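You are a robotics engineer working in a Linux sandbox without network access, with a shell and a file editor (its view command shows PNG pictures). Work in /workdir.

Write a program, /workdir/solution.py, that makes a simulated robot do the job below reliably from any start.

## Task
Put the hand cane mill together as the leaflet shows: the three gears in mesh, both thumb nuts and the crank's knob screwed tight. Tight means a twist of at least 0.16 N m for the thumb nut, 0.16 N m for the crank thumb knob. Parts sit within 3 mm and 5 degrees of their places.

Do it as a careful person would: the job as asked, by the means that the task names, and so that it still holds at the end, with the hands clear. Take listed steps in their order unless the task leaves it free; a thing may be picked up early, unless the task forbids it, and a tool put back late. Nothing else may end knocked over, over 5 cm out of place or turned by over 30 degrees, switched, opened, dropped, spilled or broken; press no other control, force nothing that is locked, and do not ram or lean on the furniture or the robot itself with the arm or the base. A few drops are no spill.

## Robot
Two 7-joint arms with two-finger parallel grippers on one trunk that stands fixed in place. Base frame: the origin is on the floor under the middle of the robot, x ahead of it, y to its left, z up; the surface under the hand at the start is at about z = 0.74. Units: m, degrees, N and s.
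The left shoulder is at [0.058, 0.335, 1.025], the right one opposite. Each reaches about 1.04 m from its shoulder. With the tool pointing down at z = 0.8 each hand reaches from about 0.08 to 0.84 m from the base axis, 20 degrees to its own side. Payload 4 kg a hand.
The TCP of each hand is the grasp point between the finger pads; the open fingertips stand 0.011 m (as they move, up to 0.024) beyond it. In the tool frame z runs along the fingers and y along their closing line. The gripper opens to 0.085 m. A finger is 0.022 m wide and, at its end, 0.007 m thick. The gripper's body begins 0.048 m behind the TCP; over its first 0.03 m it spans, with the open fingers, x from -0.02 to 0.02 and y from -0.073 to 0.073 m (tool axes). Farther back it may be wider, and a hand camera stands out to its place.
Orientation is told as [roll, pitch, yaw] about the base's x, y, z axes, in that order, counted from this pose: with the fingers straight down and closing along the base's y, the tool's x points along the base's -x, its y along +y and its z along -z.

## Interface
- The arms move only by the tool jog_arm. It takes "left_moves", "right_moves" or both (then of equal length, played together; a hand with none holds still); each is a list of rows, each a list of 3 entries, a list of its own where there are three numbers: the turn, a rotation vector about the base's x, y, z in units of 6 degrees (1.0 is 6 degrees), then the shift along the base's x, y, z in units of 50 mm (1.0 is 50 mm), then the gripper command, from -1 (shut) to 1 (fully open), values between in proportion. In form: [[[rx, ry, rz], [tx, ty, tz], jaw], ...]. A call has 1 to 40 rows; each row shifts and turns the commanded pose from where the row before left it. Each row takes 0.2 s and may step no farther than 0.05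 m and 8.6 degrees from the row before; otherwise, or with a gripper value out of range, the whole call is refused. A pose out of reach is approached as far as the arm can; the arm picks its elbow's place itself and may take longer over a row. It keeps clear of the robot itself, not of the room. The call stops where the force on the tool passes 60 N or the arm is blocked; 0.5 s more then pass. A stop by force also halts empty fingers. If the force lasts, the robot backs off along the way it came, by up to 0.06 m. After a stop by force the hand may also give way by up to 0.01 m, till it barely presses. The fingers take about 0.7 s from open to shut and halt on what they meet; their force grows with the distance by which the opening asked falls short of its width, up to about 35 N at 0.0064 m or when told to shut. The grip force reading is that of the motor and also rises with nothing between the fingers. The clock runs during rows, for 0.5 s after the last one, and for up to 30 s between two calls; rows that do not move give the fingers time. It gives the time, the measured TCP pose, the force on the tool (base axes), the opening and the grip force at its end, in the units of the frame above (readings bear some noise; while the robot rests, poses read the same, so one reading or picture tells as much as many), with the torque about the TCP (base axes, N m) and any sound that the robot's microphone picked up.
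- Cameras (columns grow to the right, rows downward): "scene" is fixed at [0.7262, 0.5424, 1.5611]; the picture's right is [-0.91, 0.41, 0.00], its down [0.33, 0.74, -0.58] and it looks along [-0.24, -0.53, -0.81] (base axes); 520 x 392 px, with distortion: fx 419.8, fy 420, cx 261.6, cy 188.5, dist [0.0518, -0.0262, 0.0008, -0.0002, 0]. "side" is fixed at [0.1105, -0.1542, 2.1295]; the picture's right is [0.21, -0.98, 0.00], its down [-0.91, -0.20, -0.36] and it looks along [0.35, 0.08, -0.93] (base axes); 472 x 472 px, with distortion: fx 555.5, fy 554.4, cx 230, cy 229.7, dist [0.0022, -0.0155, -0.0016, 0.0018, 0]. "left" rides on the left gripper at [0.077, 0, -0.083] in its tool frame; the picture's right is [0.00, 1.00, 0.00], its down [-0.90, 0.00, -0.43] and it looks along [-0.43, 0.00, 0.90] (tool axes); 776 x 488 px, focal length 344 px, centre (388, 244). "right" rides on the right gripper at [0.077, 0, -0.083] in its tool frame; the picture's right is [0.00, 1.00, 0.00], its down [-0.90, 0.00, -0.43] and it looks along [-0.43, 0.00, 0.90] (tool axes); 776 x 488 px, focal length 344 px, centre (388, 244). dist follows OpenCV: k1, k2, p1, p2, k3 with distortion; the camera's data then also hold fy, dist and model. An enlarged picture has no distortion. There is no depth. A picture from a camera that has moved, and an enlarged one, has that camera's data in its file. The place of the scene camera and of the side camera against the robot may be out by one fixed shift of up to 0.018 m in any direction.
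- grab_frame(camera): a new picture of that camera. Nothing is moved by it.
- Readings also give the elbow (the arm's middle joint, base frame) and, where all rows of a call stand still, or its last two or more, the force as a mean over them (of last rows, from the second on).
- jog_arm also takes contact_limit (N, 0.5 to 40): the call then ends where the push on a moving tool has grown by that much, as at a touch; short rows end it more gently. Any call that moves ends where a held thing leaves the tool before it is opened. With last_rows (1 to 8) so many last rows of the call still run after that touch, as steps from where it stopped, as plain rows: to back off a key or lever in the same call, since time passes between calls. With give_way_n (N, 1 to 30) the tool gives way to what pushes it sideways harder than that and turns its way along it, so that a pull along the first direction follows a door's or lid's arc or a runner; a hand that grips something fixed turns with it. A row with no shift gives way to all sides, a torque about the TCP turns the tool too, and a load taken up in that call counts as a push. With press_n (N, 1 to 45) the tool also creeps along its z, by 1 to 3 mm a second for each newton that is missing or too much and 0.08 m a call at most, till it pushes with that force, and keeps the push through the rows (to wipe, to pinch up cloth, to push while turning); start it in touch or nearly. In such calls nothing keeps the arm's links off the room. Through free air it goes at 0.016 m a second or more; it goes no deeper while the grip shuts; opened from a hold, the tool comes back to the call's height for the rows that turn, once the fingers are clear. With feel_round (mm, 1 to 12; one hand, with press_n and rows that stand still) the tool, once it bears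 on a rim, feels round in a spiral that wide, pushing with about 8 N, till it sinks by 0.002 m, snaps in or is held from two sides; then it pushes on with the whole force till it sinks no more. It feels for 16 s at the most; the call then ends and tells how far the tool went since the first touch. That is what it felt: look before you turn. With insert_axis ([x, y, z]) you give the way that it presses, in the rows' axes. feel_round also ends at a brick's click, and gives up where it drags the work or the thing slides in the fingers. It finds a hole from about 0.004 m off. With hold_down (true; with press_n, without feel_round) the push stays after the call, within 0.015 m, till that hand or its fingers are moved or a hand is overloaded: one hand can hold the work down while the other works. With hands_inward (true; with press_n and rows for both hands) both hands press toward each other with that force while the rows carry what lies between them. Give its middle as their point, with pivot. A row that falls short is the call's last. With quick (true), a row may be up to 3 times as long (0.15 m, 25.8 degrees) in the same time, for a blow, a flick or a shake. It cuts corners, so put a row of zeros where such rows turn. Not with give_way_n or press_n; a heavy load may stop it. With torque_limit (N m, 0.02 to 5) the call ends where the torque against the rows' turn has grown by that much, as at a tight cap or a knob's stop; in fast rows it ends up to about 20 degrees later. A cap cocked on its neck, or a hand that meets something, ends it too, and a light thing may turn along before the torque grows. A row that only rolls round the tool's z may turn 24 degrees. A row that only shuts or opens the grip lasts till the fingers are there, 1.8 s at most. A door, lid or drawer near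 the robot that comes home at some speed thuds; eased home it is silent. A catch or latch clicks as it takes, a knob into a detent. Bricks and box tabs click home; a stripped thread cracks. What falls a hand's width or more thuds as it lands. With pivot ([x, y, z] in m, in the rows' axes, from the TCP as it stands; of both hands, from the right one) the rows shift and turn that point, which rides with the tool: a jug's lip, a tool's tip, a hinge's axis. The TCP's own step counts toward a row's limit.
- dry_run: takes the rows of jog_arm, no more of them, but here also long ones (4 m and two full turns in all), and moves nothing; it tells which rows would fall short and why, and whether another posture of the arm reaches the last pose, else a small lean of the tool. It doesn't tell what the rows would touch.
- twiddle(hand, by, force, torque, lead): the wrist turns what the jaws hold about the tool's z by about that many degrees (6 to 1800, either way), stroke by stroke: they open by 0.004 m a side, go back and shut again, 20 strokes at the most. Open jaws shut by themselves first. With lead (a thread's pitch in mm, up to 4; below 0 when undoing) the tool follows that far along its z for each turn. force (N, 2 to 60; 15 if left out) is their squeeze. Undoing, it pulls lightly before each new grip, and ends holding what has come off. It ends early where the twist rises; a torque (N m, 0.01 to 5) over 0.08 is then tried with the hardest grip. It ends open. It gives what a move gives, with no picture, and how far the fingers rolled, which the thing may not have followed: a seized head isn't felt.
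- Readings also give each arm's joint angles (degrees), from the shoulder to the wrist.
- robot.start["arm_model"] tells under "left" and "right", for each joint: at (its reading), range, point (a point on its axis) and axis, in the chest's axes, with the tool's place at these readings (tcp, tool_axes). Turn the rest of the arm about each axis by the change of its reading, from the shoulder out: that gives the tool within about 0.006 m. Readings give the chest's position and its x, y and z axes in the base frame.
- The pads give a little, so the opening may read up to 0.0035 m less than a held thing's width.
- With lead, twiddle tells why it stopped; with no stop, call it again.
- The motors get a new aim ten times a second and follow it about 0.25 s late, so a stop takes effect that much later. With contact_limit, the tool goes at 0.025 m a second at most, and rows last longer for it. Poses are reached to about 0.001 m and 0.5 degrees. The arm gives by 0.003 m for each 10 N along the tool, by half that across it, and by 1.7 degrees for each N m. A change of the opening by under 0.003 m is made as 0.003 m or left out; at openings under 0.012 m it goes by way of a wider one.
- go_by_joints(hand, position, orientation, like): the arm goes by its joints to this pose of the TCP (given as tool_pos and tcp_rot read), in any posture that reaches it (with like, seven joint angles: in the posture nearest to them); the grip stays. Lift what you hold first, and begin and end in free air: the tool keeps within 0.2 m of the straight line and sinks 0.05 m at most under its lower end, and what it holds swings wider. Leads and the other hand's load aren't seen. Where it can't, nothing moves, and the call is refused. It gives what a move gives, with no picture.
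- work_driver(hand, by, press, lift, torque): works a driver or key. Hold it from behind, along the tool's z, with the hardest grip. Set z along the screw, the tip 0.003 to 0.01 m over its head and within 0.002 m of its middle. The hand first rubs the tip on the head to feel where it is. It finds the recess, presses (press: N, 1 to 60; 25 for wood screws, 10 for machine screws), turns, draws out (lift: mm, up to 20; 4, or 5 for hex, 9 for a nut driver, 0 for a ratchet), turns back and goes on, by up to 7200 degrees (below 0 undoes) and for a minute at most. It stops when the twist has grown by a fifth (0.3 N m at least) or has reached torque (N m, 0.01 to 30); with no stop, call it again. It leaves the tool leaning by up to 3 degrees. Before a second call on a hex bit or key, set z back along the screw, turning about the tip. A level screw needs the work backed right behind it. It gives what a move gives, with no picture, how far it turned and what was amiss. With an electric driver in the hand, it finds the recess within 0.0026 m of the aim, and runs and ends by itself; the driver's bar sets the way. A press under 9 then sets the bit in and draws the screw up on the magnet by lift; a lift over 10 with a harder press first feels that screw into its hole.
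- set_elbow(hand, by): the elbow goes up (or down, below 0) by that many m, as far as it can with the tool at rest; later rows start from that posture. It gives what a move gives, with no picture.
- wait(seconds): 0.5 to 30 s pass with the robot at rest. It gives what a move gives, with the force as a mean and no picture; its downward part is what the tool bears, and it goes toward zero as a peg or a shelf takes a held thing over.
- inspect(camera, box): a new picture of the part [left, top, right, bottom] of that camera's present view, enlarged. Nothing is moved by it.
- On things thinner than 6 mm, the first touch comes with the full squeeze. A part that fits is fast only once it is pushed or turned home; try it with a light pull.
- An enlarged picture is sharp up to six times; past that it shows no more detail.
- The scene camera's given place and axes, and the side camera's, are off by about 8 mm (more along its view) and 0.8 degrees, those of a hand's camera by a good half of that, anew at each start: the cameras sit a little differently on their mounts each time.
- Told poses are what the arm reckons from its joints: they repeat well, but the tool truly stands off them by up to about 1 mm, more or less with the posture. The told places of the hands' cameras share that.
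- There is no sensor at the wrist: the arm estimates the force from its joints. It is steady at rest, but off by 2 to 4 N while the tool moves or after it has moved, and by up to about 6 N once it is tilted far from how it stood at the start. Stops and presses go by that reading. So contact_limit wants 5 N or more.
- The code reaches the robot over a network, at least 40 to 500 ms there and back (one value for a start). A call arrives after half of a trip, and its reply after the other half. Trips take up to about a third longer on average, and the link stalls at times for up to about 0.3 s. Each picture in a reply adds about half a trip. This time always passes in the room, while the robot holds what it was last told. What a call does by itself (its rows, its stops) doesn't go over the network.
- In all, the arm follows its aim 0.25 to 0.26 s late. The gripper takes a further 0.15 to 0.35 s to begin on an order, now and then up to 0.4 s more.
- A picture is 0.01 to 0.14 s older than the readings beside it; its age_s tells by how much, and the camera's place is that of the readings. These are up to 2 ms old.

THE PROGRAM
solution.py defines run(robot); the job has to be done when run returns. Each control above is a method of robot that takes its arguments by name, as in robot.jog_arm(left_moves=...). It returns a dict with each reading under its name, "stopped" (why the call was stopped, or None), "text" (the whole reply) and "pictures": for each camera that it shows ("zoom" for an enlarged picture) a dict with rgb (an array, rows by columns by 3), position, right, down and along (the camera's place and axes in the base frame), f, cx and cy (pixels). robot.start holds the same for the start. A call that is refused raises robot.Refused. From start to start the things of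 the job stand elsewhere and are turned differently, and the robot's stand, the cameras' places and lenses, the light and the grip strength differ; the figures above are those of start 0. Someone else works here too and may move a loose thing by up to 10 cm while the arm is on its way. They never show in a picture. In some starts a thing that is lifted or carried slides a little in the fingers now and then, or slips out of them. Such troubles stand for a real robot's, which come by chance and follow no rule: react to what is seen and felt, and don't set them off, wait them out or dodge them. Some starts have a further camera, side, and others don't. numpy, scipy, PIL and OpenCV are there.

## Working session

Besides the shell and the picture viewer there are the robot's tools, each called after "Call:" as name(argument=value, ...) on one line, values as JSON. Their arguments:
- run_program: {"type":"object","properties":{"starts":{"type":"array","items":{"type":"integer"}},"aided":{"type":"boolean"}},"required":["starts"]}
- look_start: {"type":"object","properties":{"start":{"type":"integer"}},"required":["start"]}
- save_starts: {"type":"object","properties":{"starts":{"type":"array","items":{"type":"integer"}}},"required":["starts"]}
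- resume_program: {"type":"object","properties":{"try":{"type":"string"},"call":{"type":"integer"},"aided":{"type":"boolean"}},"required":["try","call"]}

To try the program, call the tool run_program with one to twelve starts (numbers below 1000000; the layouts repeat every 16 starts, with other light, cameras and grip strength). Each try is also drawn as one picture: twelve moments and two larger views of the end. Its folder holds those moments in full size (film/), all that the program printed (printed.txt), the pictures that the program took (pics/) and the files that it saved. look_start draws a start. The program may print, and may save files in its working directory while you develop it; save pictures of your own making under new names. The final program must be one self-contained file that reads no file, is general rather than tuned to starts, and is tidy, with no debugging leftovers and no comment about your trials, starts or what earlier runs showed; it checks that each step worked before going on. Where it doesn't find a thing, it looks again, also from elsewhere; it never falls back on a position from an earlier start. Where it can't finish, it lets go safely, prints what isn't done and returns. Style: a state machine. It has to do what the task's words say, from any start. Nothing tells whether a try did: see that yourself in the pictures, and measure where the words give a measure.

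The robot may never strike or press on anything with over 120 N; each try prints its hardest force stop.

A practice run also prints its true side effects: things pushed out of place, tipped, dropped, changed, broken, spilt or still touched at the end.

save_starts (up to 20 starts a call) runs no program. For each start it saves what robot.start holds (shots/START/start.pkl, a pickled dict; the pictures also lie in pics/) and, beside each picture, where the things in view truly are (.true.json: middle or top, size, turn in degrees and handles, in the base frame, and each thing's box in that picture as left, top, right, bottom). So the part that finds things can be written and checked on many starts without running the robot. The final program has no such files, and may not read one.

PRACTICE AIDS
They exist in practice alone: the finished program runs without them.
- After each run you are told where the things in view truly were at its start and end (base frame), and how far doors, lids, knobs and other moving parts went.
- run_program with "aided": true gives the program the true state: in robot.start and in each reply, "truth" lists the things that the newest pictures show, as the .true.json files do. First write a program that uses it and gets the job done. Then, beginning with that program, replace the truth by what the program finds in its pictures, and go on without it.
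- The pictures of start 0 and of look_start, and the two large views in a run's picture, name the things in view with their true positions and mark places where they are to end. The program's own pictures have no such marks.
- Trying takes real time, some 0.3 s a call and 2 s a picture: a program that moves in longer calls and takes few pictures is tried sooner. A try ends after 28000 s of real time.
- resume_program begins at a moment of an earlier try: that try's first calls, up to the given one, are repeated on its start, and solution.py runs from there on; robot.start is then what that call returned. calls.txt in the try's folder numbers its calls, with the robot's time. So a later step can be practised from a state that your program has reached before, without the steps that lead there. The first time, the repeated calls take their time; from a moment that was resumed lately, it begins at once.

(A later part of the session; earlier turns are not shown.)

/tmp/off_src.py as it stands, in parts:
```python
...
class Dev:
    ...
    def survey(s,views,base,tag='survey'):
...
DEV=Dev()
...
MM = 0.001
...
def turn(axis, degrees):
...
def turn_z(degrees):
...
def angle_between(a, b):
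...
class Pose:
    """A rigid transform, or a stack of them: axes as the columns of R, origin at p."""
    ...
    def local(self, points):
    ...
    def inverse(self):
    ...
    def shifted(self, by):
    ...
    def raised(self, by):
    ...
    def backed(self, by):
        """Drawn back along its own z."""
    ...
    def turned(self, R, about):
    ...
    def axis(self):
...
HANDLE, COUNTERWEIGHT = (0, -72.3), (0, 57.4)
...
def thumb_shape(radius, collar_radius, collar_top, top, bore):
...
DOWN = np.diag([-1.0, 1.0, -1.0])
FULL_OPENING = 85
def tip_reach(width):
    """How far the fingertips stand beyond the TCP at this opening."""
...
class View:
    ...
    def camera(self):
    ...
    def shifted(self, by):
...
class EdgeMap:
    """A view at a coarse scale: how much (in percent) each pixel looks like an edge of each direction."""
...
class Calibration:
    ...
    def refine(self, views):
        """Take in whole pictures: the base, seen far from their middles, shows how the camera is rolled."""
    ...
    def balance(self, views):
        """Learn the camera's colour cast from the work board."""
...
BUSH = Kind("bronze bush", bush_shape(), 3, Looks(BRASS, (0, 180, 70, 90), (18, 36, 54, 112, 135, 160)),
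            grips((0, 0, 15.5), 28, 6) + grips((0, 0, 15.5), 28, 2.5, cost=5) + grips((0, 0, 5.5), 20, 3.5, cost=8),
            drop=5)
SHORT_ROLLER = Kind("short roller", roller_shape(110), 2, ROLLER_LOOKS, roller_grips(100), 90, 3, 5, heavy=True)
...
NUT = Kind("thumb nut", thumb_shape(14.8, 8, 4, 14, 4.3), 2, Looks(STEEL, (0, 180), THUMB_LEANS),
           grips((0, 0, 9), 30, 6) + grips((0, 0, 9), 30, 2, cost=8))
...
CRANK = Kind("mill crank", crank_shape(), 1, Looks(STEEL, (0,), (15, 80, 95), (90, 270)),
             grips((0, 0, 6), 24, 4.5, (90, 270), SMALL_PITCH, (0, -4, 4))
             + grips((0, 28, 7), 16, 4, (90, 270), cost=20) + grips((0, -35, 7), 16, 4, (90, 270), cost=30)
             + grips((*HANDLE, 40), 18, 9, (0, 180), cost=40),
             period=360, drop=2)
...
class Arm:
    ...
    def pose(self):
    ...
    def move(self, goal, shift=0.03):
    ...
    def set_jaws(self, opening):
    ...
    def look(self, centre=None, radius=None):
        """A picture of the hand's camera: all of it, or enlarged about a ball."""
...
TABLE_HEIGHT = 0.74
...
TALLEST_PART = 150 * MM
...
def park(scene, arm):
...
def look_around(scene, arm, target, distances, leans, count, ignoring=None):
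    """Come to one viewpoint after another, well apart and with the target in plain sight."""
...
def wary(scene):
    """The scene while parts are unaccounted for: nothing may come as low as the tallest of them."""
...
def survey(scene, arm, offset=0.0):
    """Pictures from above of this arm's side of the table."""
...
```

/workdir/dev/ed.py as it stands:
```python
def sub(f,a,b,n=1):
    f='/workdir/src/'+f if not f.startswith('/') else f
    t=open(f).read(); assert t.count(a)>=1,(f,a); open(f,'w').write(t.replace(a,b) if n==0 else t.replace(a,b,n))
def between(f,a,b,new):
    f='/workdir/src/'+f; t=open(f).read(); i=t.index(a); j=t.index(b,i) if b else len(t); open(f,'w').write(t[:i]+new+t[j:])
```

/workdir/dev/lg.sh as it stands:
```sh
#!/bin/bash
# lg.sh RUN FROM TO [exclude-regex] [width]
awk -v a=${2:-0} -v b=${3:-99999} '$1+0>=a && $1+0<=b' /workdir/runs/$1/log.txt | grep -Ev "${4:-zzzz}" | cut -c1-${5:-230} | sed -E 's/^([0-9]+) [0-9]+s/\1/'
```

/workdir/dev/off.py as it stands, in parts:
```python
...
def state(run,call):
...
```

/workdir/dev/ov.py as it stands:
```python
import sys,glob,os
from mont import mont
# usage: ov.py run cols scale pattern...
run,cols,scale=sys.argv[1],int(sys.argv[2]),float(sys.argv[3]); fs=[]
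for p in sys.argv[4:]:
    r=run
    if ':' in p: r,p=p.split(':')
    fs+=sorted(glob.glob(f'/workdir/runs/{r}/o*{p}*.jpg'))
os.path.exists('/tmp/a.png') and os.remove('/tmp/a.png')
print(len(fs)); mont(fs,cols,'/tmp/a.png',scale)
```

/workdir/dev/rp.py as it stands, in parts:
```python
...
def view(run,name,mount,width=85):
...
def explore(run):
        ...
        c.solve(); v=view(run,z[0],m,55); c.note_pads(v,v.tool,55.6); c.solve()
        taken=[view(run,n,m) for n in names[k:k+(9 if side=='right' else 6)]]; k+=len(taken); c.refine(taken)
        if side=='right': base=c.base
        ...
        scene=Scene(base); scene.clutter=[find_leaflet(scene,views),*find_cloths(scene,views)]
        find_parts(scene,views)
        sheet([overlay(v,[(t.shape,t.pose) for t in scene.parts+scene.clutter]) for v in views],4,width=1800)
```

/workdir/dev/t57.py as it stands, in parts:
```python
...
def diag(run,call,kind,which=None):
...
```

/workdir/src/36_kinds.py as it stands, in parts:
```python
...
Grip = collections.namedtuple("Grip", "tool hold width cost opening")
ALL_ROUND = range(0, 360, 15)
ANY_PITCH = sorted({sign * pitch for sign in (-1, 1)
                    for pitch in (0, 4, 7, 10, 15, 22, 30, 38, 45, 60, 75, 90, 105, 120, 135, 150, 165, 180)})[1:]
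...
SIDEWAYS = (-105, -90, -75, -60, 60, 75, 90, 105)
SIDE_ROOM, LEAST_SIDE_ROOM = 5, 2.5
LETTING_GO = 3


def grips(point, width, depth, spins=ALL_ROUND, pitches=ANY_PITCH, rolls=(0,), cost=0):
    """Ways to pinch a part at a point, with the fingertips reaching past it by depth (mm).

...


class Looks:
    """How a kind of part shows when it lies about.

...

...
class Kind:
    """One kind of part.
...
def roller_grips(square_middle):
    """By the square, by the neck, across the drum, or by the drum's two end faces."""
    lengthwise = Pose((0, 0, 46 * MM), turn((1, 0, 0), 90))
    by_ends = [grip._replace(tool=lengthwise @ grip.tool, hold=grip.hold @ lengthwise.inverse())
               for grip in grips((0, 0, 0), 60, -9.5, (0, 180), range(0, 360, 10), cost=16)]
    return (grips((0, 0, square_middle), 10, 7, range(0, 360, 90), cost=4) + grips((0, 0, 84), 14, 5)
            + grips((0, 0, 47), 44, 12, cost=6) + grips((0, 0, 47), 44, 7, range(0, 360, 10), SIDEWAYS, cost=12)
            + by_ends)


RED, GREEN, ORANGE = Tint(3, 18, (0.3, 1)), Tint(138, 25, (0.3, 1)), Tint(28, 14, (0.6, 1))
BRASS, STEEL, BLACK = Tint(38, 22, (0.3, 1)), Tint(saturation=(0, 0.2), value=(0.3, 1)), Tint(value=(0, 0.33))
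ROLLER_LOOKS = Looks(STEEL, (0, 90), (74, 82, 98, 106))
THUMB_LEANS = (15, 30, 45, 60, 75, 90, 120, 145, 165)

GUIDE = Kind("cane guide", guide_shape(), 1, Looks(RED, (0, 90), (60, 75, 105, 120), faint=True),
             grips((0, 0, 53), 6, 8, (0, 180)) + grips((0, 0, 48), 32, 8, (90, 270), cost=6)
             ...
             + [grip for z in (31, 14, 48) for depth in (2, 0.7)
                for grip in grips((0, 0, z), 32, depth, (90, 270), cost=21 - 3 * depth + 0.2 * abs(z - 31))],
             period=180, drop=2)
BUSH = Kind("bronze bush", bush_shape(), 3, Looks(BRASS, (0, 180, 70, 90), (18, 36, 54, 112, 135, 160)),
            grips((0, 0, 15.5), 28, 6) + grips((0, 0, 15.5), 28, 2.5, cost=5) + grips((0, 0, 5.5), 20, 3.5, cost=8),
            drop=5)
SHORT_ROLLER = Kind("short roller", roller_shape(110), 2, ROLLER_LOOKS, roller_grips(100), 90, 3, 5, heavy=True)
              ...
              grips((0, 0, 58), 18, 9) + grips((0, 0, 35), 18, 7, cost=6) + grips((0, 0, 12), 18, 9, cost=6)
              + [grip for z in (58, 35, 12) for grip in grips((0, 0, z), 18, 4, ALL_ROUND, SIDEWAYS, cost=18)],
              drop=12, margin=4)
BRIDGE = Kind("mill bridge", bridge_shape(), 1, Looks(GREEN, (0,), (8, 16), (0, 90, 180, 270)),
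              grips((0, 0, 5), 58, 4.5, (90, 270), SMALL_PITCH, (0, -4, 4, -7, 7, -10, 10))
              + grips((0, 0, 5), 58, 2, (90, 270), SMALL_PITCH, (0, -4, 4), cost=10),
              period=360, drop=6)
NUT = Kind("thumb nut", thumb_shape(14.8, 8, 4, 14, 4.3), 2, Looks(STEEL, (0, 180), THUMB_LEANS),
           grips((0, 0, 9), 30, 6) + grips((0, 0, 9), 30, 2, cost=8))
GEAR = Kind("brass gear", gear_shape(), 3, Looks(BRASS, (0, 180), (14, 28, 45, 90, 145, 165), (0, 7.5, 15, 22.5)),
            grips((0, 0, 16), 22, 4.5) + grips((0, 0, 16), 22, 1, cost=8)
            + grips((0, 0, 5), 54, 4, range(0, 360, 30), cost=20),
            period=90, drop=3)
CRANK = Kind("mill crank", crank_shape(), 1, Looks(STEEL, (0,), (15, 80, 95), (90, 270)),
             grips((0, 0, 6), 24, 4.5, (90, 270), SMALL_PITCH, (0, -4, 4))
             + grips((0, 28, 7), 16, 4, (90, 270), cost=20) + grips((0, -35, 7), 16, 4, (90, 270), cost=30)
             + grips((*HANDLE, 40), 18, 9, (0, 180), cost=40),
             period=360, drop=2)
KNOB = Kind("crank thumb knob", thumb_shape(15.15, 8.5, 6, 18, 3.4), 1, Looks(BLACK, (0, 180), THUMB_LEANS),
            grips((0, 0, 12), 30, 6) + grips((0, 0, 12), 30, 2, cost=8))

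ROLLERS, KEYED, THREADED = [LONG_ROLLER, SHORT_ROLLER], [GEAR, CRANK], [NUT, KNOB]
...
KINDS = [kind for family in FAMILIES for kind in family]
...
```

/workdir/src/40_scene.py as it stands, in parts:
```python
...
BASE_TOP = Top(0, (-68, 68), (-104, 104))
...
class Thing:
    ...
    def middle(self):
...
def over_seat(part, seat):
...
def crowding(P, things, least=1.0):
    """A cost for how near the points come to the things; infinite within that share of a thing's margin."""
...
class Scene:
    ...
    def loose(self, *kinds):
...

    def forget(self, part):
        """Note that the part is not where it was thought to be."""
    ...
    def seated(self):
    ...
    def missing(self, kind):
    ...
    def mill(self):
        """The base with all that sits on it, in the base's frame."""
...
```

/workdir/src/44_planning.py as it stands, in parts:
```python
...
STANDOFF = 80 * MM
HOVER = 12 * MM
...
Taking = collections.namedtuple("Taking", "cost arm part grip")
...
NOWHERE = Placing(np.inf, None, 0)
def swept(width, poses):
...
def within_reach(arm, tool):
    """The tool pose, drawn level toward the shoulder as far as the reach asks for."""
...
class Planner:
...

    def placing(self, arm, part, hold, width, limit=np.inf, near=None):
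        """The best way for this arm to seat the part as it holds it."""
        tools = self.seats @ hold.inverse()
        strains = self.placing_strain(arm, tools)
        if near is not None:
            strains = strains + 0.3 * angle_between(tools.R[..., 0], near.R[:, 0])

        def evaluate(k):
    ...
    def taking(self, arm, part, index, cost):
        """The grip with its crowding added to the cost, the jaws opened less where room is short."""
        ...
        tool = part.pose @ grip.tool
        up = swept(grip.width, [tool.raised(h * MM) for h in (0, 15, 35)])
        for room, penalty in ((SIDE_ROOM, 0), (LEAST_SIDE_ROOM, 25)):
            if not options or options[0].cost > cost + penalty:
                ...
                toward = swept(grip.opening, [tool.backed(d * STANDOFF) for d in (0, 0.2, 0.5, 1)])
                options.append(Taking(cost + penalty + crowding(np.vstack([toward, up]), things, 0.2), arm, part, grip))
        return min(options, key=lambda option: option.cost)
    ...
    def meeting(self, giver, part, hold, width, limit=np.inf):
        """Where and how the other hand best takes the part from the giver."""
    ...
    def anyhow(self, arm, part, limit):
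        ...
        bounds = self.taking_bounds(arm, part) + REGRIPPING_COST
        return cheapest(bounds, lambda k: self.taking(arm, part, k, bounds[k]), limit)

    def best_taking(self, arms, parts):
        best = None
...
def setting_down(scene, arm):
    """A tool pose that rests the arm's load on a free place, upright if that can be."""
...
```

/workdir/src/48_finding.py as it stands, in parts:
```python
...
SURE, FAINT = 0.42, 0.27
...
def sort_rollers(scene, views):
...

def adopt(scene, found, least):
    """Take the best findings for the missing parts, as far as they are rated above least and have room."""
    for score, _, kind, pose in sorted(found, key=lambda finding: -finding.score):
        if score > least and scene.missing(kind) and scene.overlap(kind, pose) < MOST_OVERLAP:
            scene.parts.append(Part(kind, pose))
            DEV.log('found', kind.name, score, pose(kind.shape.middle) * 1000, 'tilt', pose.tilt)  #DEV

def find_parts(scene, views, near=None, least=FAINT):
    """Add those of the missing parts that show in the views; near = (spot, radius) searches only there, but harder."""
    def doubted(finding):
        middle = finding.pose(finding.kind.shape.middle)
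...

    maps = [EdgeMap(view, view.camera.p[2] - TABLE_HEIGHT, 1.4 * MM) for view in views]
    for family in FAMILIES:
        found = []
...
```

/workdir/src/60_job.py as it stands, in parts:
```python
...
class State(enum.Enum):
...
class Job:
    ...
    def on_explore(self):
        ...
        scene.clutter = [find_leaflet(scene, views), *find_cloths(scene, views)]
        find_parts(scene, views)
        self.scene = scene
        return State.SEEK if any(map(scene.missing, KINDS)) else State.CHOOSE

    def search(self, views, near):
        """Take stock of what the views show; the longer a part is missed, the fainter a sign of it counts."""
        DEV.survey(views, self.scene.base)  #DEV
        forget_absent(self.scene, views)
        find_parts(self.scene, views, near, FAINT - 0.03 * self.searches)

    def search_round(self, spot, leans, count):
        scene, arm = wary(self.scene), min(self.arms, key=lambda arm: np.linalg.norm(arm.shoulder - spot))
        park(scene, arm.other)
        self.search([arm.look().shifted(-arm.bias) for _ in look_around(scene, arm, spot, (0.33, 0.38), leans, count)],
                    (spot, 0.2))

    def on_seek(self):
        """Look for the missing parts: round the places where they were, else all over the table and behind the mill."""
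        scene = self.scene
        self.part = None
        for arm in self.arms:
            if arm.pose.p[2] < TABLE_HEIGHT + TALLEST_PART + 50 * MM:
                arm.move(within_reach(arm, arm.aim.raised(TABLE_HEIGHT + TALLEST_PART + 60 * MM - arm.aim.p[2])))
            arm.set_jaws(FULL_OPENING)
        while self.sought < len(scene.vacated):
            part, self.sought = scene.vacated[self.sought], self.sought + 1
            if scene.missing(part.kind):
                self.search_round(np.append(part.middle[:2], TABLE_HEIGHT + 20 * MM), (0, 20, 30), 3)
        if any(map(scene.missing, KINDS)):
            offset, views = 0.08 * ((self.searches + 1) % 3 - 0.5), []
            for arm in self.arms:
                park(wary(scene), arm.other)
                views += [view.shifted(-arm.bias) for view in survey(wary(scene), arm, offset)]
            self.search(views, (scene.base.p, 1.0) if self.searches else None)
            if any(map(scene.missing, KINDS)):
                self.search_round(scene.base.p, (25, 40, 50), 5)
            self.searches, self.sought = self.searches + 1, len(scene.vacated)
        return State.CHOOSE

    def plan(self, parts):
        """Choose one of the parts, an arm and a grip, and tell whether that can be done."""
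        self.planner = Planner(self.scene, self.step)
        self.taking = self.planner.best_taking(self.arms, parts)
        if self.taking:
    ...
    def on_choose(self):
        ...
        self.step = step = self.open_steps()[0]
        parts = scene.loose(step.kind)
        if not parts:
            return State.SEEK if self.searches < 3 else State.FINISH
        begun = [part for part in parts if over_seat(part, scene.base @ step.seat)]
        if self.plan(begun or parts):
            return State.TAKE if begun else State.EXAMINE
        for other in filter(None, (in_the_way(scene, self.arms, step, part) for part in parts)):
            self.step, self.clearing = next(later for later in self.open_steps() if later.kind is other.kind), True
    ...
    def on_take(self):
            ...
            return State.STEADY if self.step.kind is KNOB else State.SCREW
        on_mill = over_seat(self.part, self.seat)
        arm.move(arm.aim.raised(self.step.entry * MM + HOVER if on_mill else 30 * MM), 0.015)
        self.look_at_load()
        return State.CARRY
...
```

```bash
cd /workdir/dev; cat > /tmp/t.py <<'E'
import sys; sys.path.insert(0,'/workdir/dev')
from t57 import *
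diag('025_start170',474,BUSH); diag('025_start160',953,CRANK); diag('025_start171',745,NUT); diag('025_start175',662,NUT); diag('025_start164',293,SHORT_ROLLER)
E
python3 /tmp/t.py; ls ../runs/025_start170/o0[45]* | head -20;  ls ../runs/025_start160/o09*; ls ../runs/025_start175/o06[5-9]*
```

```text
025_start170 474 bronze bush at [  8.501 123.593  -9.559] axis [ 0.833 -0.434  0.343]
  left 110 74 [(-0.9, -0.9, 'board', 28, 32, 22), (-0.9, -0.9, 'board', 28, 32, 45), (-1.5, -1.5, 'base', 28, 25, 49), (-2.9, -2.9, 'board', 28, 43, 43), (-2.9, -2.9, 'board', 28, 43, 48)]
      no lift [(-0.9, -0.9, 'board', 28, 32, 22), (-0.9, -0.9, 'board', 28, 32, 45), (-1.5, -1.5, 'base', 28, 25, 49), (-2.9, -2.9, 'board', 28, 43, 43)]
  right 126 82 [(-4.0, -4.0, 'base', 28, 37, 26), (-4.0, -4.0, 'base', 28, 37, 26), (-4.1, -4.1, 'base', 28, 23, 30), (-4.1, -4.1, 'base', 28, 23, 34), (-4.3, -4.3, 'base', 28, 51, 49)]
      no lift [(-4.0, -4.0, 'base', 28, 37, 26), (-4.0, -4.0, 'base', 28, 37, 26), (-4.1, -4.1, 'base', 28, 23, 30), (-4.1, -4.1, 'base', 28, 23, 34)]
025_start160 953 mill crank at [ -55.021 -219.051   -9.918] axis [-0.999  0.032  0.006]
  left 0 0 []
      no lift []
  right 3 3 [(-0.9, -0.8, 'board', 18, 3, 41), (-3.3, -3.2, 'board', 18, 15, 60), (-3.4, -3.4, 'board', 18, 16, 48)]
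      no lift [(-0.9, -0.8, 'board', 18, 3, 41), (-3.3, -3.2, 'board', 18, 15, 60), (-3.4, -3.4, 'board', 18, 16, 48)]
025_start171 745 thumb nut at [-17.024 -70.194  87.087] axis [-0.002  0.001 -1.   ]
  left 72 72 [(-2.1, -1.7, 'mill bridge', 30, 30, 25), (-2.1, -1.7, 'mill bridge', 30, 30, 36), (-2.1, -1.7, 'mill bridge', 30, 30, 24), (-2.1, -1.7, 'mill bridge', 30, 30, 42), (-2.1, -1.7, 'mill bridge', 30, 30, 24)]
      no lift [(-2.1, -1.7, 'mill bridge', 30, 30, 25), (-2.1, -1.7, 'mill bridge', 30, 30, 36), (-2.1, -1.7, 'mill bridge', 30, 30, 24), (-2.1, -1.7, 'mill bridge', 30, 30, 42)]
  right 257 257 [(3.1, 3.5, 'mill bridge', 30, 0, 10), (3.1, 3.5, 'mill bridge', 30, 0, 22), (3.1, 3.5, 'mill bridge', 30, 0, 10), (3.1, 3.5, 'mill bridge', 30, 0, 16), (3.0, 3.5, 'mill bridge', 30, 0, 11)]
      no lift [(3.1, 3.5, 'mill bridge', 30, 0, 10), (3.1, 3.5, 'mill bridge', 30, 0, 22), (3.1, 3.5, 'mill bridge', 30, 0, 10), (3.1, 3.5, 'mill bridge', 30, 0, 16)]
025_start175 662 thumb nut at [-46.122 -71.74    7.379] axis [ 0.     0.001 -1.   ]
  left 112 112 [(0.6, 1.0, 'base', 30, 15, 17), (0.6, 1.0, 'base', 30, 15, 29), (-0.7, 1.0, 'mill bridge', 30, 15, 36), (-0.7, 1.0, 'mill bridge', 30, 15, 31), (-1.9, -1.5, 'base', 30, 30, 26)]
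      no lift [(-0.7, 1.0, 'mill bridge', 30, 15, 36), (-0.7, 1.0, 'mill bridge', 30, 15, 31), (0.6, 1.0, 'base', 30, 15, 17), (0.6, 1.0, 'base', 30, 15, 29)]
  right 246 246 [(0.6, 1.0, 'base', 30, 15, 19), (0.6, 1.0, 'base', 30, 15, 39), (-0.7, 1.0, 'mill bridge', 30, 15, 21), (-1.9, -1.5, 'base', 30, 30, 45), (-1.9, -1.5, 'base', 30, 30, 46)]
      no lift [(-0.7, 1.0, 'mill bridge', 30, 15, 21), (0.6, 1.0, 'base', 30, 15, 19), (0.6, 1.0, 'base', 30, 15, 39), (-4.1, -1.4, 'mill bridge', 30, 15, 20)]
025_start164 293 short roller at [ 22.955 -40.378  24.41 ] axis [ 0.634 -0.766 -0.103]
  left 59 30 [(3.1, 3.1, 'cane guide', 44, 24, 18), (2.3, 2.3, 'base', 44, 28, 21), (-2.4, -2.4, 'cane guide', 44, 27, 20), (-3.0, -3.0, 'base', 44, 36, 26), (-3.0, -3.0, 'cane guide', 44, 41, 63)]
      no lift [(3.1, 3.1, 'cane guide', 44, 24, 18), (2.3, 2.3, 'base', 44, 28, 21), (-2.4, -2.4, 'cane guide', 44, 27, 20), (-3.0, -3.0, 'base', 44, 36, 26)]
  right 213 133 [(27.0, 28.5, 'bronze bush', 60, 15, 71), (24.3, 24.3, 'base', 60, 7, 20), (10.1, 10.1, 'base', 60, 9, 21), (10.1, 10.1, 'base', 60, 9, 46), (7.4, 7.8, 'bronze bush', 44, 10, 19)]
      no lift [(27.0, 28.5, 'bronze bush', 60, 15, 71), (24.3, 24.3, 'base', 60, 7, 20), (10.1, 10.1, 'base', 60, 9, 21), (10.1, 10.1, 'base', 60, 9, 46)]
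../runs/025_start170/o0409_exam0.jpg
../runs/025_start170/o0409_exam1.jpg
../runs/025_start170/o0413_take.jpg
../runs/025_start170/o0418_hold.jpg
../runs/025_start170/o0421_hold.jpg
../runs/025_start170/o0422_mill.jpg
../runs/025_start170/o0424_hold.jpg
../runs/025_start170/o0438_check.jpg
../runs/025_start170/o0447_exam0.jpg
../runs/025_start170/o0447_exam1.jpg
../runs/025_start170/o0451_take.jpg
../runs/025_start170/o0456_hold.jpg
../runs/025_start170/o0509_exam0.jpg
../runs/025_start170/o0509_exam1.jpg
../runs/025_start170/o0532_exam0.jpg
../runs/025_start170/o0532_exam1.jpg
../runs/025_start160/o0901_hold.jpg
../runs/025_start160/o0927_exam0.jpg
../runs/025_start160/o0927_exam1.jpg
../runs/025_start160/o0931_take.jpg
../runs/025_start160/o0936_hold.jpg
../runs/025_start160/o0987_exam0.jpg
../runs/025_start160/o0987_exam1.jpg
../runs/025_start175/o0662_check.jpg
../runs/025_start175/o0673_exam0.jpg
../runs/025_start175/o0673_exam1.jpg
```

```bash
cd /workdir/dev; cat > /tmp/e.py <<'E'
import sys; sys.path.insert(0,'/workdir/dev')
from ed import *
f='36_kinds.py'
sub(f,'LETTING_GO = 3\n','LETTING_GO = 3\nMAKESHIFT = 320\n')
between(f,'def grips(point','class Looks','''def grips(point, width, depth, spins=ALL_ROUND, pitches=ANY_PITCH, rolls=(0,), cost=0, aside=0):
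    """Ways to pinch a part at a point, with the fingertips reaching past it by depth (mm).

    A pitch turns the tool about its closing line; a roll has the pads meet the faces askew.
    """
    found, point, offset = [], np.array(point) * MM, np.array([aside, 0, depth - tip_reach(width)]) * MM
    for spin, pitch, roll in itertools.product(spins, pitches, rolls):
        R = turn_z(spin) @ turn((0, 1, 0), pitch) @ DOWN
        tool = Pose(point + R @ offset, R).turned(turn(R[:, 0], roll), point)
        found.append(Grip(tool, tool.inverse(), width, cost + 2 * abs(roll), width + 2 * SIDE_ROOM))
    return found


def face_grips(point, width, depth, cost=MAKESHIFT):
    """Ways to pinch a part by two faces that lie across its axis."""
    lengthwise = Pose(np.array(point) * MM, turn((1, 0, 0), 90))
    return [grip._replace(tool=lengthwise @ grip.tool, hold=grip.hold @ lengthwise.inverse())
            for grip in grips((0, 0, 0), width, depth, (0, 180), range(0, 360, 10), cost=cost)]


def corner_grips(point, width, spins=ALL_ROUND):
    """Ways to pinch a part with the corners of the pads, where the hand has to lean past something."""
    return [grip for aside in (-7, 7)
            for grip in grips(point, width, 2, spins, ALL_ROUND, cost=MAKESHIFT + 10, aside=aside)]


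''')
between(f,'    lengthwise = Pose((0, 0, 46 * MM)','RED, GREEN','''    return (grips((0, 0, square_middle), 10, 7, range(0, 360, 90), cost=4) + grips((0, 0, 84), 14, 5)
            + grips((0, 0, 47), 44, 12, cost=6) + grips((0, 0, 47), 44, 7, range(0, 360, 10), SIDEWAYS, cost=12)
            + face_grips((0, 0, 46), 60, -9.5, cost=16))


def thumb_grips(head_middle, top):
    return (grips((0, 0, head_middle), 30, 6) + grips((0, 0, head_middle), 30, 2, cost=8)
            + corner_grips((0, 0, head_middle), 30) + face_grips((0, 0, top / 2), top, 0))


''')
sub(f,'''cost=21 - 3 * depth + 0.2 * abs(z - 31))],''','''cost=21 - 3 * depth + 0.2 * abs(z - 31))]
             + corner_grips((0, 0, 31), 32, (90, 270)) + face_grips((0, 0, 31), 62, 1),''')
sub(f,'''grips((0, 0, 5.5), 20, 3.5, cost=8),''','''grips((0, 0, 5.5), 20, 3.5, cost=8)
            + corner_grips((0, 0, 15.5), 28) + corner_grips((0, 0, 5.5), 20) + face_grips((0, 0, 9.75), 20, -2),''')
sub(f,'''ALL_ROUND, SIDEWAYS, cost=18)],''','''ALL_ROUND, SIDEWAYS, cost=18)]
              + corner_grips((0, 0, 35), 18) + face_grips((0, 0, 35), 70, 2),''')
sub(f,'''(0, -4, 4), cost=10),''','''(0, -4, 4), cost=10)
              + [grip for y in (-50, 0, 50)
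                 for grip in corner_grips((0, y, 5), 58, (90, 270)) + face_grips((0, y, 5), 10, -15)],''')
sub(f,'''NUT = Kind("thumb nut", thumb_shape(14.8, 8, 4, 14, 4.3), 2, Looks(STEEL, (0, 180), THUMB_LEANS),
           grips((0, 0, 9), 30, 6) + grips((0, 0, 9), 30, 2, cost=8))''','''NUT = Kind("thumb nut", thumb_shape(14.8, 8, 4, 14, 4.3), 2, Looks(STEEL, (0, 180), THUMB_LEANS), thumb_grips(9, 14))''')
sub(f,'''            grips((0, 0, 12), 30, 6) + grips((0, 0, 12), 30, 2, cost=8))''','''            thumb_grips(12, 18))''')
sub(f,'''            + grips((0, 0, 5), 54, 4, range(0, 360, 30), cost=20),''','''            + grips((0, 0, 5), 54, 4, range(0, 360, 30), cost=20)
            + corner_grips((0, 0, 16), 22) + corner_grips((0, 0, 5), 54, range(0, 360, 30))
            + face_grips((0, 0, 5), 10, -14),''')
sub(f,'''             + grips((*HANDLE, 40), 18, 9, (0, 180), cost=40),''','''             + grips((*HANDLE, 40), 18, 9, (0, 180), cost=40) + corner_grips((*HANDLE, 35), 18)
             + [grip for y in (-48, -30, 28) for grip in face_grips((0, y, 7.35), 7, 6)],''')

f='44_planning.py'
sub(f,'''        """The best way for this arm to seat the part as it holds it."""
''','''        """The best way for this arm to seat the part as it holds it."""
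        if self.kind in THREADED and np.hypot(*hold(part.shape.middle)[:2]) > 4.5 * MM:
            return NOWHERE
''')
sub(f,'''def placing(self, arm, part, hold, width, limit=np.inf, near=None):''','''def placing(self, arm, part, hold, width, limit=np.inf):''')
sub(f,'''        if near is not None:
            strains = strains + 0.3 * angle_between(tools.R[..., 0], near.R[:, 0])
''','')
sub(f,'''        up = swept(grip.width, [tool.raised(h * MM) for h in (0, 15, 35)])
''','''        if grip.cost < MAKESHIFT:
            out = swept(grip.width, [tool.raised(h * MM) for h in (0, 15, 35)])
        else:
            out = np.vstack([part.pose(part.shape.skin) - tool.axis * d * STANDOFF for d in (0.3, 0.5, 0.7, 1)])
''')
sub(f,'''                options.append(Taking(cost + penalty + crowding(np.vstack([toward, up]), things, 0.2), arm, part, grip))''',
'''                near = crowding(np.vstack([toward, out]), things, 0.2)
                options.append(Taking(cost + penalty + near, arm, part, grip))''')
sub(f,'''bounds[k]), limit)

    def best_taking''','''bounds[k]), limit, 1500)

    def best_taking''')

f='40_scene.py'
sub(f,'''    def forget(self, part):''','''    def strays(self, kind):
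        """The loose parts of this kind that lie on the mill."""
        return [part for part in self.loose(kind)
                if (np.abs(self.base.local(part.middle)[:2]) < np.array([BASE_TOP.x[1], BASE_TOP.y[1]]) * MM).all()]

    def forget(self, part):''')

f='48_finding.py'
between(f,'def find_parts(','    def doubted','''def find_parts(scene, views, least, near=None):
    """Add those of the missing parts that are rated above least, and return all the findings.

    near = (spot, radius) searches only there, but harder.
    """
''')
sub(f,'''    maps = [EdgeMap(view, view.camera.p[2] - TABLE_HEIGHT, 1.4 * MM) for view in views]
''','''    maps, signs = [EdgeMap(view, view.camera.p[2] - TABLE_HEIGHT, 1.4 * MM) for view in views], []
''')
sub(f,'''        adopt(scene, found, least)
    sort_rollers(scene, views)
''','''        adopt(scene, found, least)
        signs += found
    sort_rollers(scene, views)
    return signs
''')

f='60_job.py'
sub(f,'find_parts(scene, views)\n','find_parts(scene, views, FAINT)\n')
between(f,'    def search(self','    def plan(self','''    def search(self, views, near):
        """Take stock of what the views clearly show, and return the fainter signs too."""
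        DEV.survey(views, self.scene.base)  #DEV
        forget_absent(self.scene, views)
        return find_parts(self.scene, views, SURE, near)

    def search_round(self, spot, leans, count):
        scene, arm = wary(self.scene), min(self.arms, key=lambda arm: np.linalg.norm(arm.shoulder - spot))
        park(scene, arm.other)
        views = [arm.look().shifted(-arm.bias) for _ in look_around(scene, arm, spot, (0.33, 0.38), leans, count)]
        return self.search(views, (spot, 0.2))

    def on_seek(self):
        """Look for the missing parts: round the places where they were, else all over the table and behind the mill.

        The longer a part is missed, the fainter a sign of it counts.
        """
        scene, signs, self.part = self.scene, [], None
        for arm in self.arms:
            if arm.pose.p[2] < TABLE_HEIGHT + TALLEST_PART + 50 * MM:
                arm.move(within_reach(arm, arm.aim.raised(TABLE_HEIGHT + TALLEST_PART + 60 * MM - arm.aim.p[2])))
            arm.set_jaws(FULL_OPENING)
        while self.sought < len(scene.vacated):
            part, self.sought = scene.vacated[self.sought], self.sought + 1
            if scene.missing(part.kind):
                signs += self.search_round(np.append(part.middle[:2], TABLE_HEIGHT + 20 * MM), (0, 20, 30), 3)
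        if any(map(scene.missing, KINDS)):
            offset, views = 0.08 * ((self.searches + 1) % 3 - 0.5), []
            for arm in self.arms:
                park(wary(scene), arm.other)
                views += [view.shifted(-arm.bias) for view in survey(wary(scene), arm, offset)]
            signs += self.search(views, (scene.base.p, 1.0) if self.searches else None)
            if any(map(scene.missing, KINDS)):
                signs += self.search_round(scene.base.p, (25, 40, 50), 5)
            adopt(scene, signs, FAINT - 0.03 * min(self.searches, 3))
            self.searches, self.sought = self.searches + 1, len(scene.vacated)
        return State.CHOOSE

''')
sub(f,'''        if self.plan(begun or parts):
            return State.TAKE if begun else State.EXAMINE
''','''        if begun and self.plan(begun):
            return State.TAKE
        if self.plan(scene.strays(step.kind)) or self.plan(parts):
            return State.EXAMINE
''')
sub(f,'''        on_mill = over_seat(self.part, self.seat)
        arm.move(arm.aim.raised(self.step.entry * MM + HOVER if on_mill else 30 * MM), 0.015)
''','''        if over_seat(self.part, self.seat):
            arm.move(arm.aim.raised(self.step.entry * MM + HOVER), 0.015)
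        else:
            arm.move(arm.aim.raised(30 * MM) if self.taking.grip.cost < MAKESHIFT else arm.aim.backed(STANDOFF), 0.015)
''')
sub('/workdir/dev/rp.py','find_parts(scene,views)','find_parts(scene,views,FAINT)')
E
python3 /tmp/e.py; cat > t64.py <<'E'
import time; t0=time.time()
from off import *
print('import',time.time()-t0,{k.name:len(k.grips) for k in KINDS})
def go(run,call,kind):
    job=state(run,call); scene=job.scene
    if len(scene.loose(kind))+sum(p.kind is kind for p in scene.seated())<kind.count: scene.parts.append(scene.vacated.pop())
    t=time.time()
    try: st=job.on_choose()
    except Trouble as e: print(run,e); return
    g=job.taking.grip; print(run,st,g.cost,'t %.0f'%(time.time()-t))
    arm=job.arm; part=job.part; arm.load=part; arm.hold=g.hold; arm.span=g.width
    p=job.planner.placing(arm,part,g.hold,g.width); m=job.planner.meeting(arm,part,g.hold,g.width); s=setting_down(scene,arm)
    print('   placing',p.cost,'meeting',m and (m.cost,m.grip.width,m.grip.cost),'down',s.cost,s.tool and (s.tool@g.hold).tilt,'t %.0f'%(time.time()-t))
go('025_start170',474,BUSH); go('025_start160',953,CRANK); go('025_start171',745,NUT); go('025_start175',662,NUT); go('025_start164',293,SHORT_ROLLER)
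E
python3 t64.py
```

```text
import 1.8083844184875488 {'mill bridge': 644, 'brass gear': 3840, 'cane guide': 780, 'bronze bush': 4824, 'spacer sleeve': 4248, 'long roller': 2128, 'short roller': 2128, 'mill crank': 1614, 'crank thumb knob': 2856, 'thumb nut': 2856}
474 0s plan bronze bush left cost 399.94 width 20 30 lean 32.14 at [686.20 -6.49 759.90] tilt 69.94
025_start170 State.EXAMINE 320 t 14
   placing inf meeting (np.float64(17.15490814543299), 28, 0) down 40.058157793720675 89.99999999999999 t 15
953 0s plan mill crank right cost 442.30 width 7 17 lean 2.74 at [622.83 -349.15 759.59] tilt 89.64
025_start160 State.EXAMINE 320 t 4
   placing inf meeting (np.float64(73.32373802566495), 18, 40) down 156.9462309459511 89.63829479750706 t 4
745 0s plan thumb nut right cost 310.51 width 30 40 lean 0.10 at [610.67 -250.61 856.67] tilt 179.90
025_start171 State.EXAMINE 8 t 3
   placing inf meeting None down 50.318829021996514 180.0 t 3
662 0s plan thumb nut left cost 218.87 width 30 40 lean 15.03 at [632.08 -151.31 777.28] tilt 179.95
025_start175 State.EXAMINE 8 t 5
   placing inf meeting (np.float64(36.21490449870245), 30, 0) down 63.714140262429844 180.0 t 6
293 0s plan short roller left cost 77.32 width 44 54 lean 24.10 at [650.52 -220.89 793.51] tilt 95.92
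025_start164 State.EXAMINE 6 t 7
   placing inf meeting (np.float64(12.245926503994703), 14, 0) down 95.13936470617276 89.99999999999999 t 10
```

```bash
cd /workdir/dev; cat > /tmp/e.py <<'E'
import sys; sys.path.insert(0,'/workdir/dev')
from ed import *
f='60_job.py'
between(f,'''        parts = scene.loose(step.kind)
        if not parts:''','''        for other in filter(None, (in_the_way''','''        begun = [part for part in scene.loose(step.kind) if over_seat(part, scene.base @ step.seat)]
        parts = begun or scene.strays(step.kind) or scene.loose(step.kind)
        if not parts:
            return State.SEEK if self.searches < 3 else State.FINISH
        if self.plan(parts):
            return State.TAKE if begun else State.EXAMINE
''')
sub('/workdir/dev/rp.py','c.refine(taken)','c.refine(taken); c.balance(taken)')
E
python3 /tmp/e.py; cat > /tmp/rf.sh <<'E'
cd /workdir/dev; for r in "$@"; do python3 rp.py find $r > /tmp/rf_$r.txt 2>&1; done
E
(bash /tmp/rf.sh 024_start128 024_start129 024_start130 024_start132 024_start133 024_start136 &  bash /tmp/rf.sh 024_start138 024_start139 024_start141 024_start142 024_start143; wait); for f in /tmp/rf_024*; do echo $f $(grep -c found $f) $(grep found $f | sed -E 's/.*found ([a-z ]+) ([0-9.]+) .*/\2 \1/' | sort -n | head -3 | tr '\n' ';'); done
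```

```text
Still running in the background as job /tmp/bash_jobs.1000/607bc69530fa (pid 3375).
```

```bash
cat /tmp/bash_jobs.1000/607bc69530fa/stdout /tmp/bash_jobs.1000/607bc69530fa/stderr; grep -h search /tmp/rf_024_start139.txt | cut -c1-150
```

```text
/tmp/rf_024_start128.txt 17 0.51 brass gear;0.54 brass gear;0.54 long roller;
/tmp/rf_024_start129.txt 17 0.46 brass gear;0.48 brass gear;0.49 brass gear;
/tmp/rf_024_start130.txt 17 0.44 brass gear;0.46 brass gear;0.50 brass gear;
/tmp/rf_024_start132.txt 17 0.37 short roller;0.43 brass gear;0.44 brass gear;
/tmp/rf_024_start133.txt 17 0.44 brass gear;0.45 brass gear;0.47 brass gear;
/tmp/rf_024_start136.txt 17 0.46 brass gear;0.48 brass gear;0.52 brass gear;
/tmp/rf_024_start138.txt 17 0.47 brass gear;0.48 brass gear;0.51 long roller;
/tmp/rf_024_start139.txt 17 0.44 brass gear;0.44 brass gear;0.47 brass gear;
/tmp/rf_024_start141.txt 17 0.48 brass gear;0.49 long roller;0.51 short roller;
/tmp/rf_024_start142.txt 17 0.48 brass gear;0.53 brass gear;0.53 brass gear;
/tmp/rf_024_start143.txt 17 0.43 brass gear;0.46 brass gear;0.48 long roller;
0 0s   search mill bridge lying [0.65 0.65 0.46 0.22 0.21 0.21 0.15 0.11] cpu 16
0 0s   search brass gear lying [0.47 0.47 0.45 0.44 0.26 0.19 0.19 0.16 0.13 0.10] cpu 19
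0 0s   search brass gear leaning [0.47 0.47 0.45 0.44 0.44 0.44 0.26 0.26 0.23 0.20] cpu 35
0 0s   search cane guide lying [0.58 0.24 0.00 0.00 0.00 0.00 0.00 0.00] cpu 38
0 0s   search bronze bush lying [0.74 0.73 0.68 0.50 0.39 0.36 0.26 0.18 0.17 0.04] cpu 41
0 0s   search spacer sleeve lying [0.89 0.89 0.82 0.19 0.19 0.16 0.09 0.09 0.00 0.00] cpu 48
0 0s   search long roller lying [0.52 0.51 0.43 0.36 0.17 0.06 0.04 0.03] cpu 71
0 0s   search short roller lying [0.56 0.52 0.51 0.51 0.45 0.43 0.39 0.36 0.17 0.17] cpu 89
0 0s   search mill crank lying [0.61 0.16 0.10 0.06 0.02 0.00 0.00 0.00] cpu 116
0 0s   search crank thumb knob lying [0.50 0.33 0.14 0.12 0.12 0.05 0.05 0.05] cpu 118
0 0s   search thumb nut lying [0.64 0.64 0.57 0.44 0.39 0.07 0.03 0.00 0.00 0.00] cpu 121
```

```bash
cd /workdir; for r in runs/025_*; do awk '$1<100' $r/log.txt | grep -c found >/dev/null; done; grep -h "found brass" runs/022_*/log.txt | sed -E 's/.*found ([a-z ]+) ([0-9.]+) .*/\2/' | sort -n | tr '\n' ' '; echo; grep -h "found brass" /tmp/rf_024* | sed -E 's/.*found ([a-z ]+) ([0-9.]+) .*/\2/' | sort -n | tr '\n' ' '; echo; cat /tmp/rf_024_start132.txt | grep -E 'found|roller' | cut -c1-150; cd dev; nohup python3 t44.py 022_start97 022_start99 022_start102 022_start103 022_start104 022_start105 > /tmp/t44a.txt 2>&1 & cd /workdir/dev; nohup python3 t44.py 022_start107 022_start108 022_start109 022_start110 022_start113 > /tmp/t44b.txt 2>&1 &
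```

```text
0.33 0.34 0.36 0.36 0.37 0.38 0.39 0.40 0.42 0.42 0.42 0.42 0.42 0.45 0.46 0.46 0.46 0.46 0.46 0.47 0.47 0.47 0.48 0.49 0.49 0.49 0.50 0.50 0.50 0.53 0.53 0.54 0.54 0.54 0.55 0.57 0.57 
0.43 0.43 0.44 0.44 0.44 0.44 0.44 0.45 0.46 0.46 0.46 0.46 0.47 0.47 0.47 0.48 0.48 0.48 0.48 0.48 0.49 0.50 0.51 0.51 0.51 0.52 0.53 0.53 0.54 0.54 0.54 0.55 0.57 
0 0s found mill bridge 0.70 [719.83 -444.97 761.12] tilt 0.21
0 0s found brass gear 0.51 [419.26 -417.03 751.35] tilt 0.09
0 0s found brass gear 0.44 [537.94 -523.11 758.97] tilt 0.05
0 0s found brass gear 0.43 [478.49 -209.83 759.00] tilt 0.14
0 0s found cane guide 0.63 [619.45 20.33 779.30] tilt 0.19
0 0s found bronze bush 0.71 [339.68 133.19 750.48] tilt 0.04
0 0s found bronze bush 0.70 [395.25 118.47 750.38] tilt 0.07
0 0s found bronze bush 0.67 [508.80 -40.58 757.77] tilt 0.16
0 0s found spacer sleeve 0.87 [583.49 105.40 783.51] tilt 0.09
0 0s found spacer sleeve 0.84 [602.96 184.23 783.57] tilt 0.02
0 0s   search long roller lying [0.55 0.55 0.50 0.50 0.50 0.38 0.08 0.04] cpu 53
0 0s   search short roller lying [0.56 0.56 0.56 0.55 0.55 0.52 0.52 0.50 0.50 0.50] cpu 71
0 0s found short roller 0.56 [719.34 0.16 804.77] tilt 0.13
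0 0s found long roller 0.55 [662.60 83.38 815.80] tilt 0.15
0 0s   search short roller leaning [0.56 0.56 0.56 0.55 0.55 0.52 0.52 0.50 0.50 0.50] cpu 136
0 0s found short roller 0.37 [792.90 207.29 796.25] tilt 0.36
0 0s found mill crank 0.60 [587.83 -394.21 776.22] tilt 0.38
0 0s found crank thumb knob 0.74 [655.83 -498.20 756.60] tilt 0.02
0 0s found thumb nut 0.63 [496.57 32.61 755.20] tilt 0.12
0 0s found thumb nut 0.56 [375.81 -67.55 746.26] tilt 0.05
```

```bash
cd /workdir; grep -n -A3 -E "^(start )?4\b" truth_all.txt | cut -c1-900 | head; sleep 400; cat /tmp/t44a.txt /tmp/t44b.txt
```

```text
022_start97 357 spacer sleeve old 0.77 [ 0.8   1.08 -1.11] 0.52 new spacer sleeve 0.66 [ 0.8  1.1 -1.1] 0.5
022_start97 12
022_start99 20
022_start102 17
022_start103 17
022_start104 19
022_start105 19
022_start107 667 mill crank old 0.01 [-1.8   0.61 -0.22] 0.00 new mill crank 0.04 [ 3.1 -3.5 43.2] 118.6
022_start107 20
022_start108 17
022_start109 242 short roller old 0.52 [-0.55 -0.65  0.58] 0.12 new short roller 0.65 [-0.5 -0.6  0.6] 0.1
022_start109 19
022_start110 350 long roller old 0.52 [-0.44 -0.36  0.05] 89.97 new long roller 0.62 [-39.4  15.5   0. ] 90.0
022_start110 547 spacer sleeve old 0.51 [ 8.97  0.76 -0.45] 90.00 new spacer sleeve 0.05 [ 9.   0.8 -0.4] 90.0
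022_start110 24
022_start113 17
```

```bash
cd /workdir; dev/lg.sh 022_start110 520 600 'held same|parked|search' 200 | head -40; cd dev; python3 ov.py 022_start110 2 0.9 '0547*' '055*'
```

```text
522    identify s 0.81 268 t90 | s 0.81 268 t90 | s 0.80 267 t90 | s 0.80 266 t90 | s 0.40 97 t76 | s 0.39 93 t78 | s 0.27 33 t71
522 examined spacer sleeve 0.81 [-0.58 -0.24 -0.41] tilt 90.09
522 TROUBLE no grip is found for the spacer sleeve
522 == RECOVER spacer sleeve cpu 300
524 == CHOOSE  cpu 300
524 TROUBLE no grip is found for the spacer sleeve
524 == RECOVER spacer sleeve cpu 309
526 == SEEK spacer sleeve cpu 309
538 found spacer sleeve 0.33 [539.19 267.52 748.77] tilt 89.95
538 == CHOOSE  cpu 310
538 plan spacer sleeve left cost 73.70 width 18 28 lean 2.51 at [539.19 267.52 748.77] tilt 89.95
538 == EXAMINE spacer sleeve cpu 318
547    identify s 0.51 138 t90 | s 0.51 137 t90 | s 0.48 124 t90 | s 0.47 118 t90 | s 0.45 110 t90 | s 0.24 22 t82 | s 0.10 -49 t0
547 examined spacer sleeve 0.51 [8.97 0.76 -0.45] tilt 90.00
547 plan spacer sleeve left cost 73.14 width 18 28 lean 1.06 at [548.16 268.29 748.32] tilt 90.00
547 == TAKE spacer sleeve cpu 327
551 refit 0.54 [4.92 0.26 -1.40] [0.02 -0.21 0.02]
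554 shut False 16.40 [37.80] [0.08 -0.29 -0.06] [0.60 -0.60 -0.30]
556 == CARRY spacer sleeve cpu 327
556 placing inf 0
556 == PASS spacer sleeve cpu 327
556 == SET_DOWN spacer sleeve cpu 328
561 == CHOOSE  cpu 330
561 plan spacer sleeve left cost 69.19 width 18 28 lean 0.10 at [327.61 -120.79 749.34] tilt 90.09
561 == EXAMINE spacer sleeve cpu 338
570    identify s 0.76 243 t90 | s 0.75 241 t90 | s 0.75 240 t90 | s 0.41 106 t79 | s 0.41 102 t82 | s 0.41 104 t82 | s 0.19 -6 t69
570 examined spacer sleeve 0.76 [-0.89 -0.58 -0.49] tilt 90.11
570 plan spacer sleeve left cost 87.51 width 18 28 lean 5.75 at [326.72 -121.37 748.85] tilt 90.11
570 == TAKE spacer sleeve cpu 347
574 refit 0.80 [0.16 0.44 -1.14] [-0.04 -0.02 0.25]
577 shut False 16.80 [38.20] [0.72 0.02 -0.15] [0.80 0.30 0.10]
579 == CARRY spacer sleeve cpu 347
579 placing inf 0
579 == PASS spacer sleeve cpu 347
579 meeting 12.16 18 [477.92 31.28 841.75] [-0.00 -0.97 -0.26] [0.00 0.25 -0.97]
587 refit 0.81 [-1.78 0.46 -2.66] [0.05 0.36 0.89]
590 shut False 17.60 [37.60] [0.15 0.02 -0.68] [0.40 -1.60 1.60]
595 == CARRY spacer sleeve cpu 349
595 placing 1.77 0.00
598 == AIM spacer sleeve cpu 349
5
```

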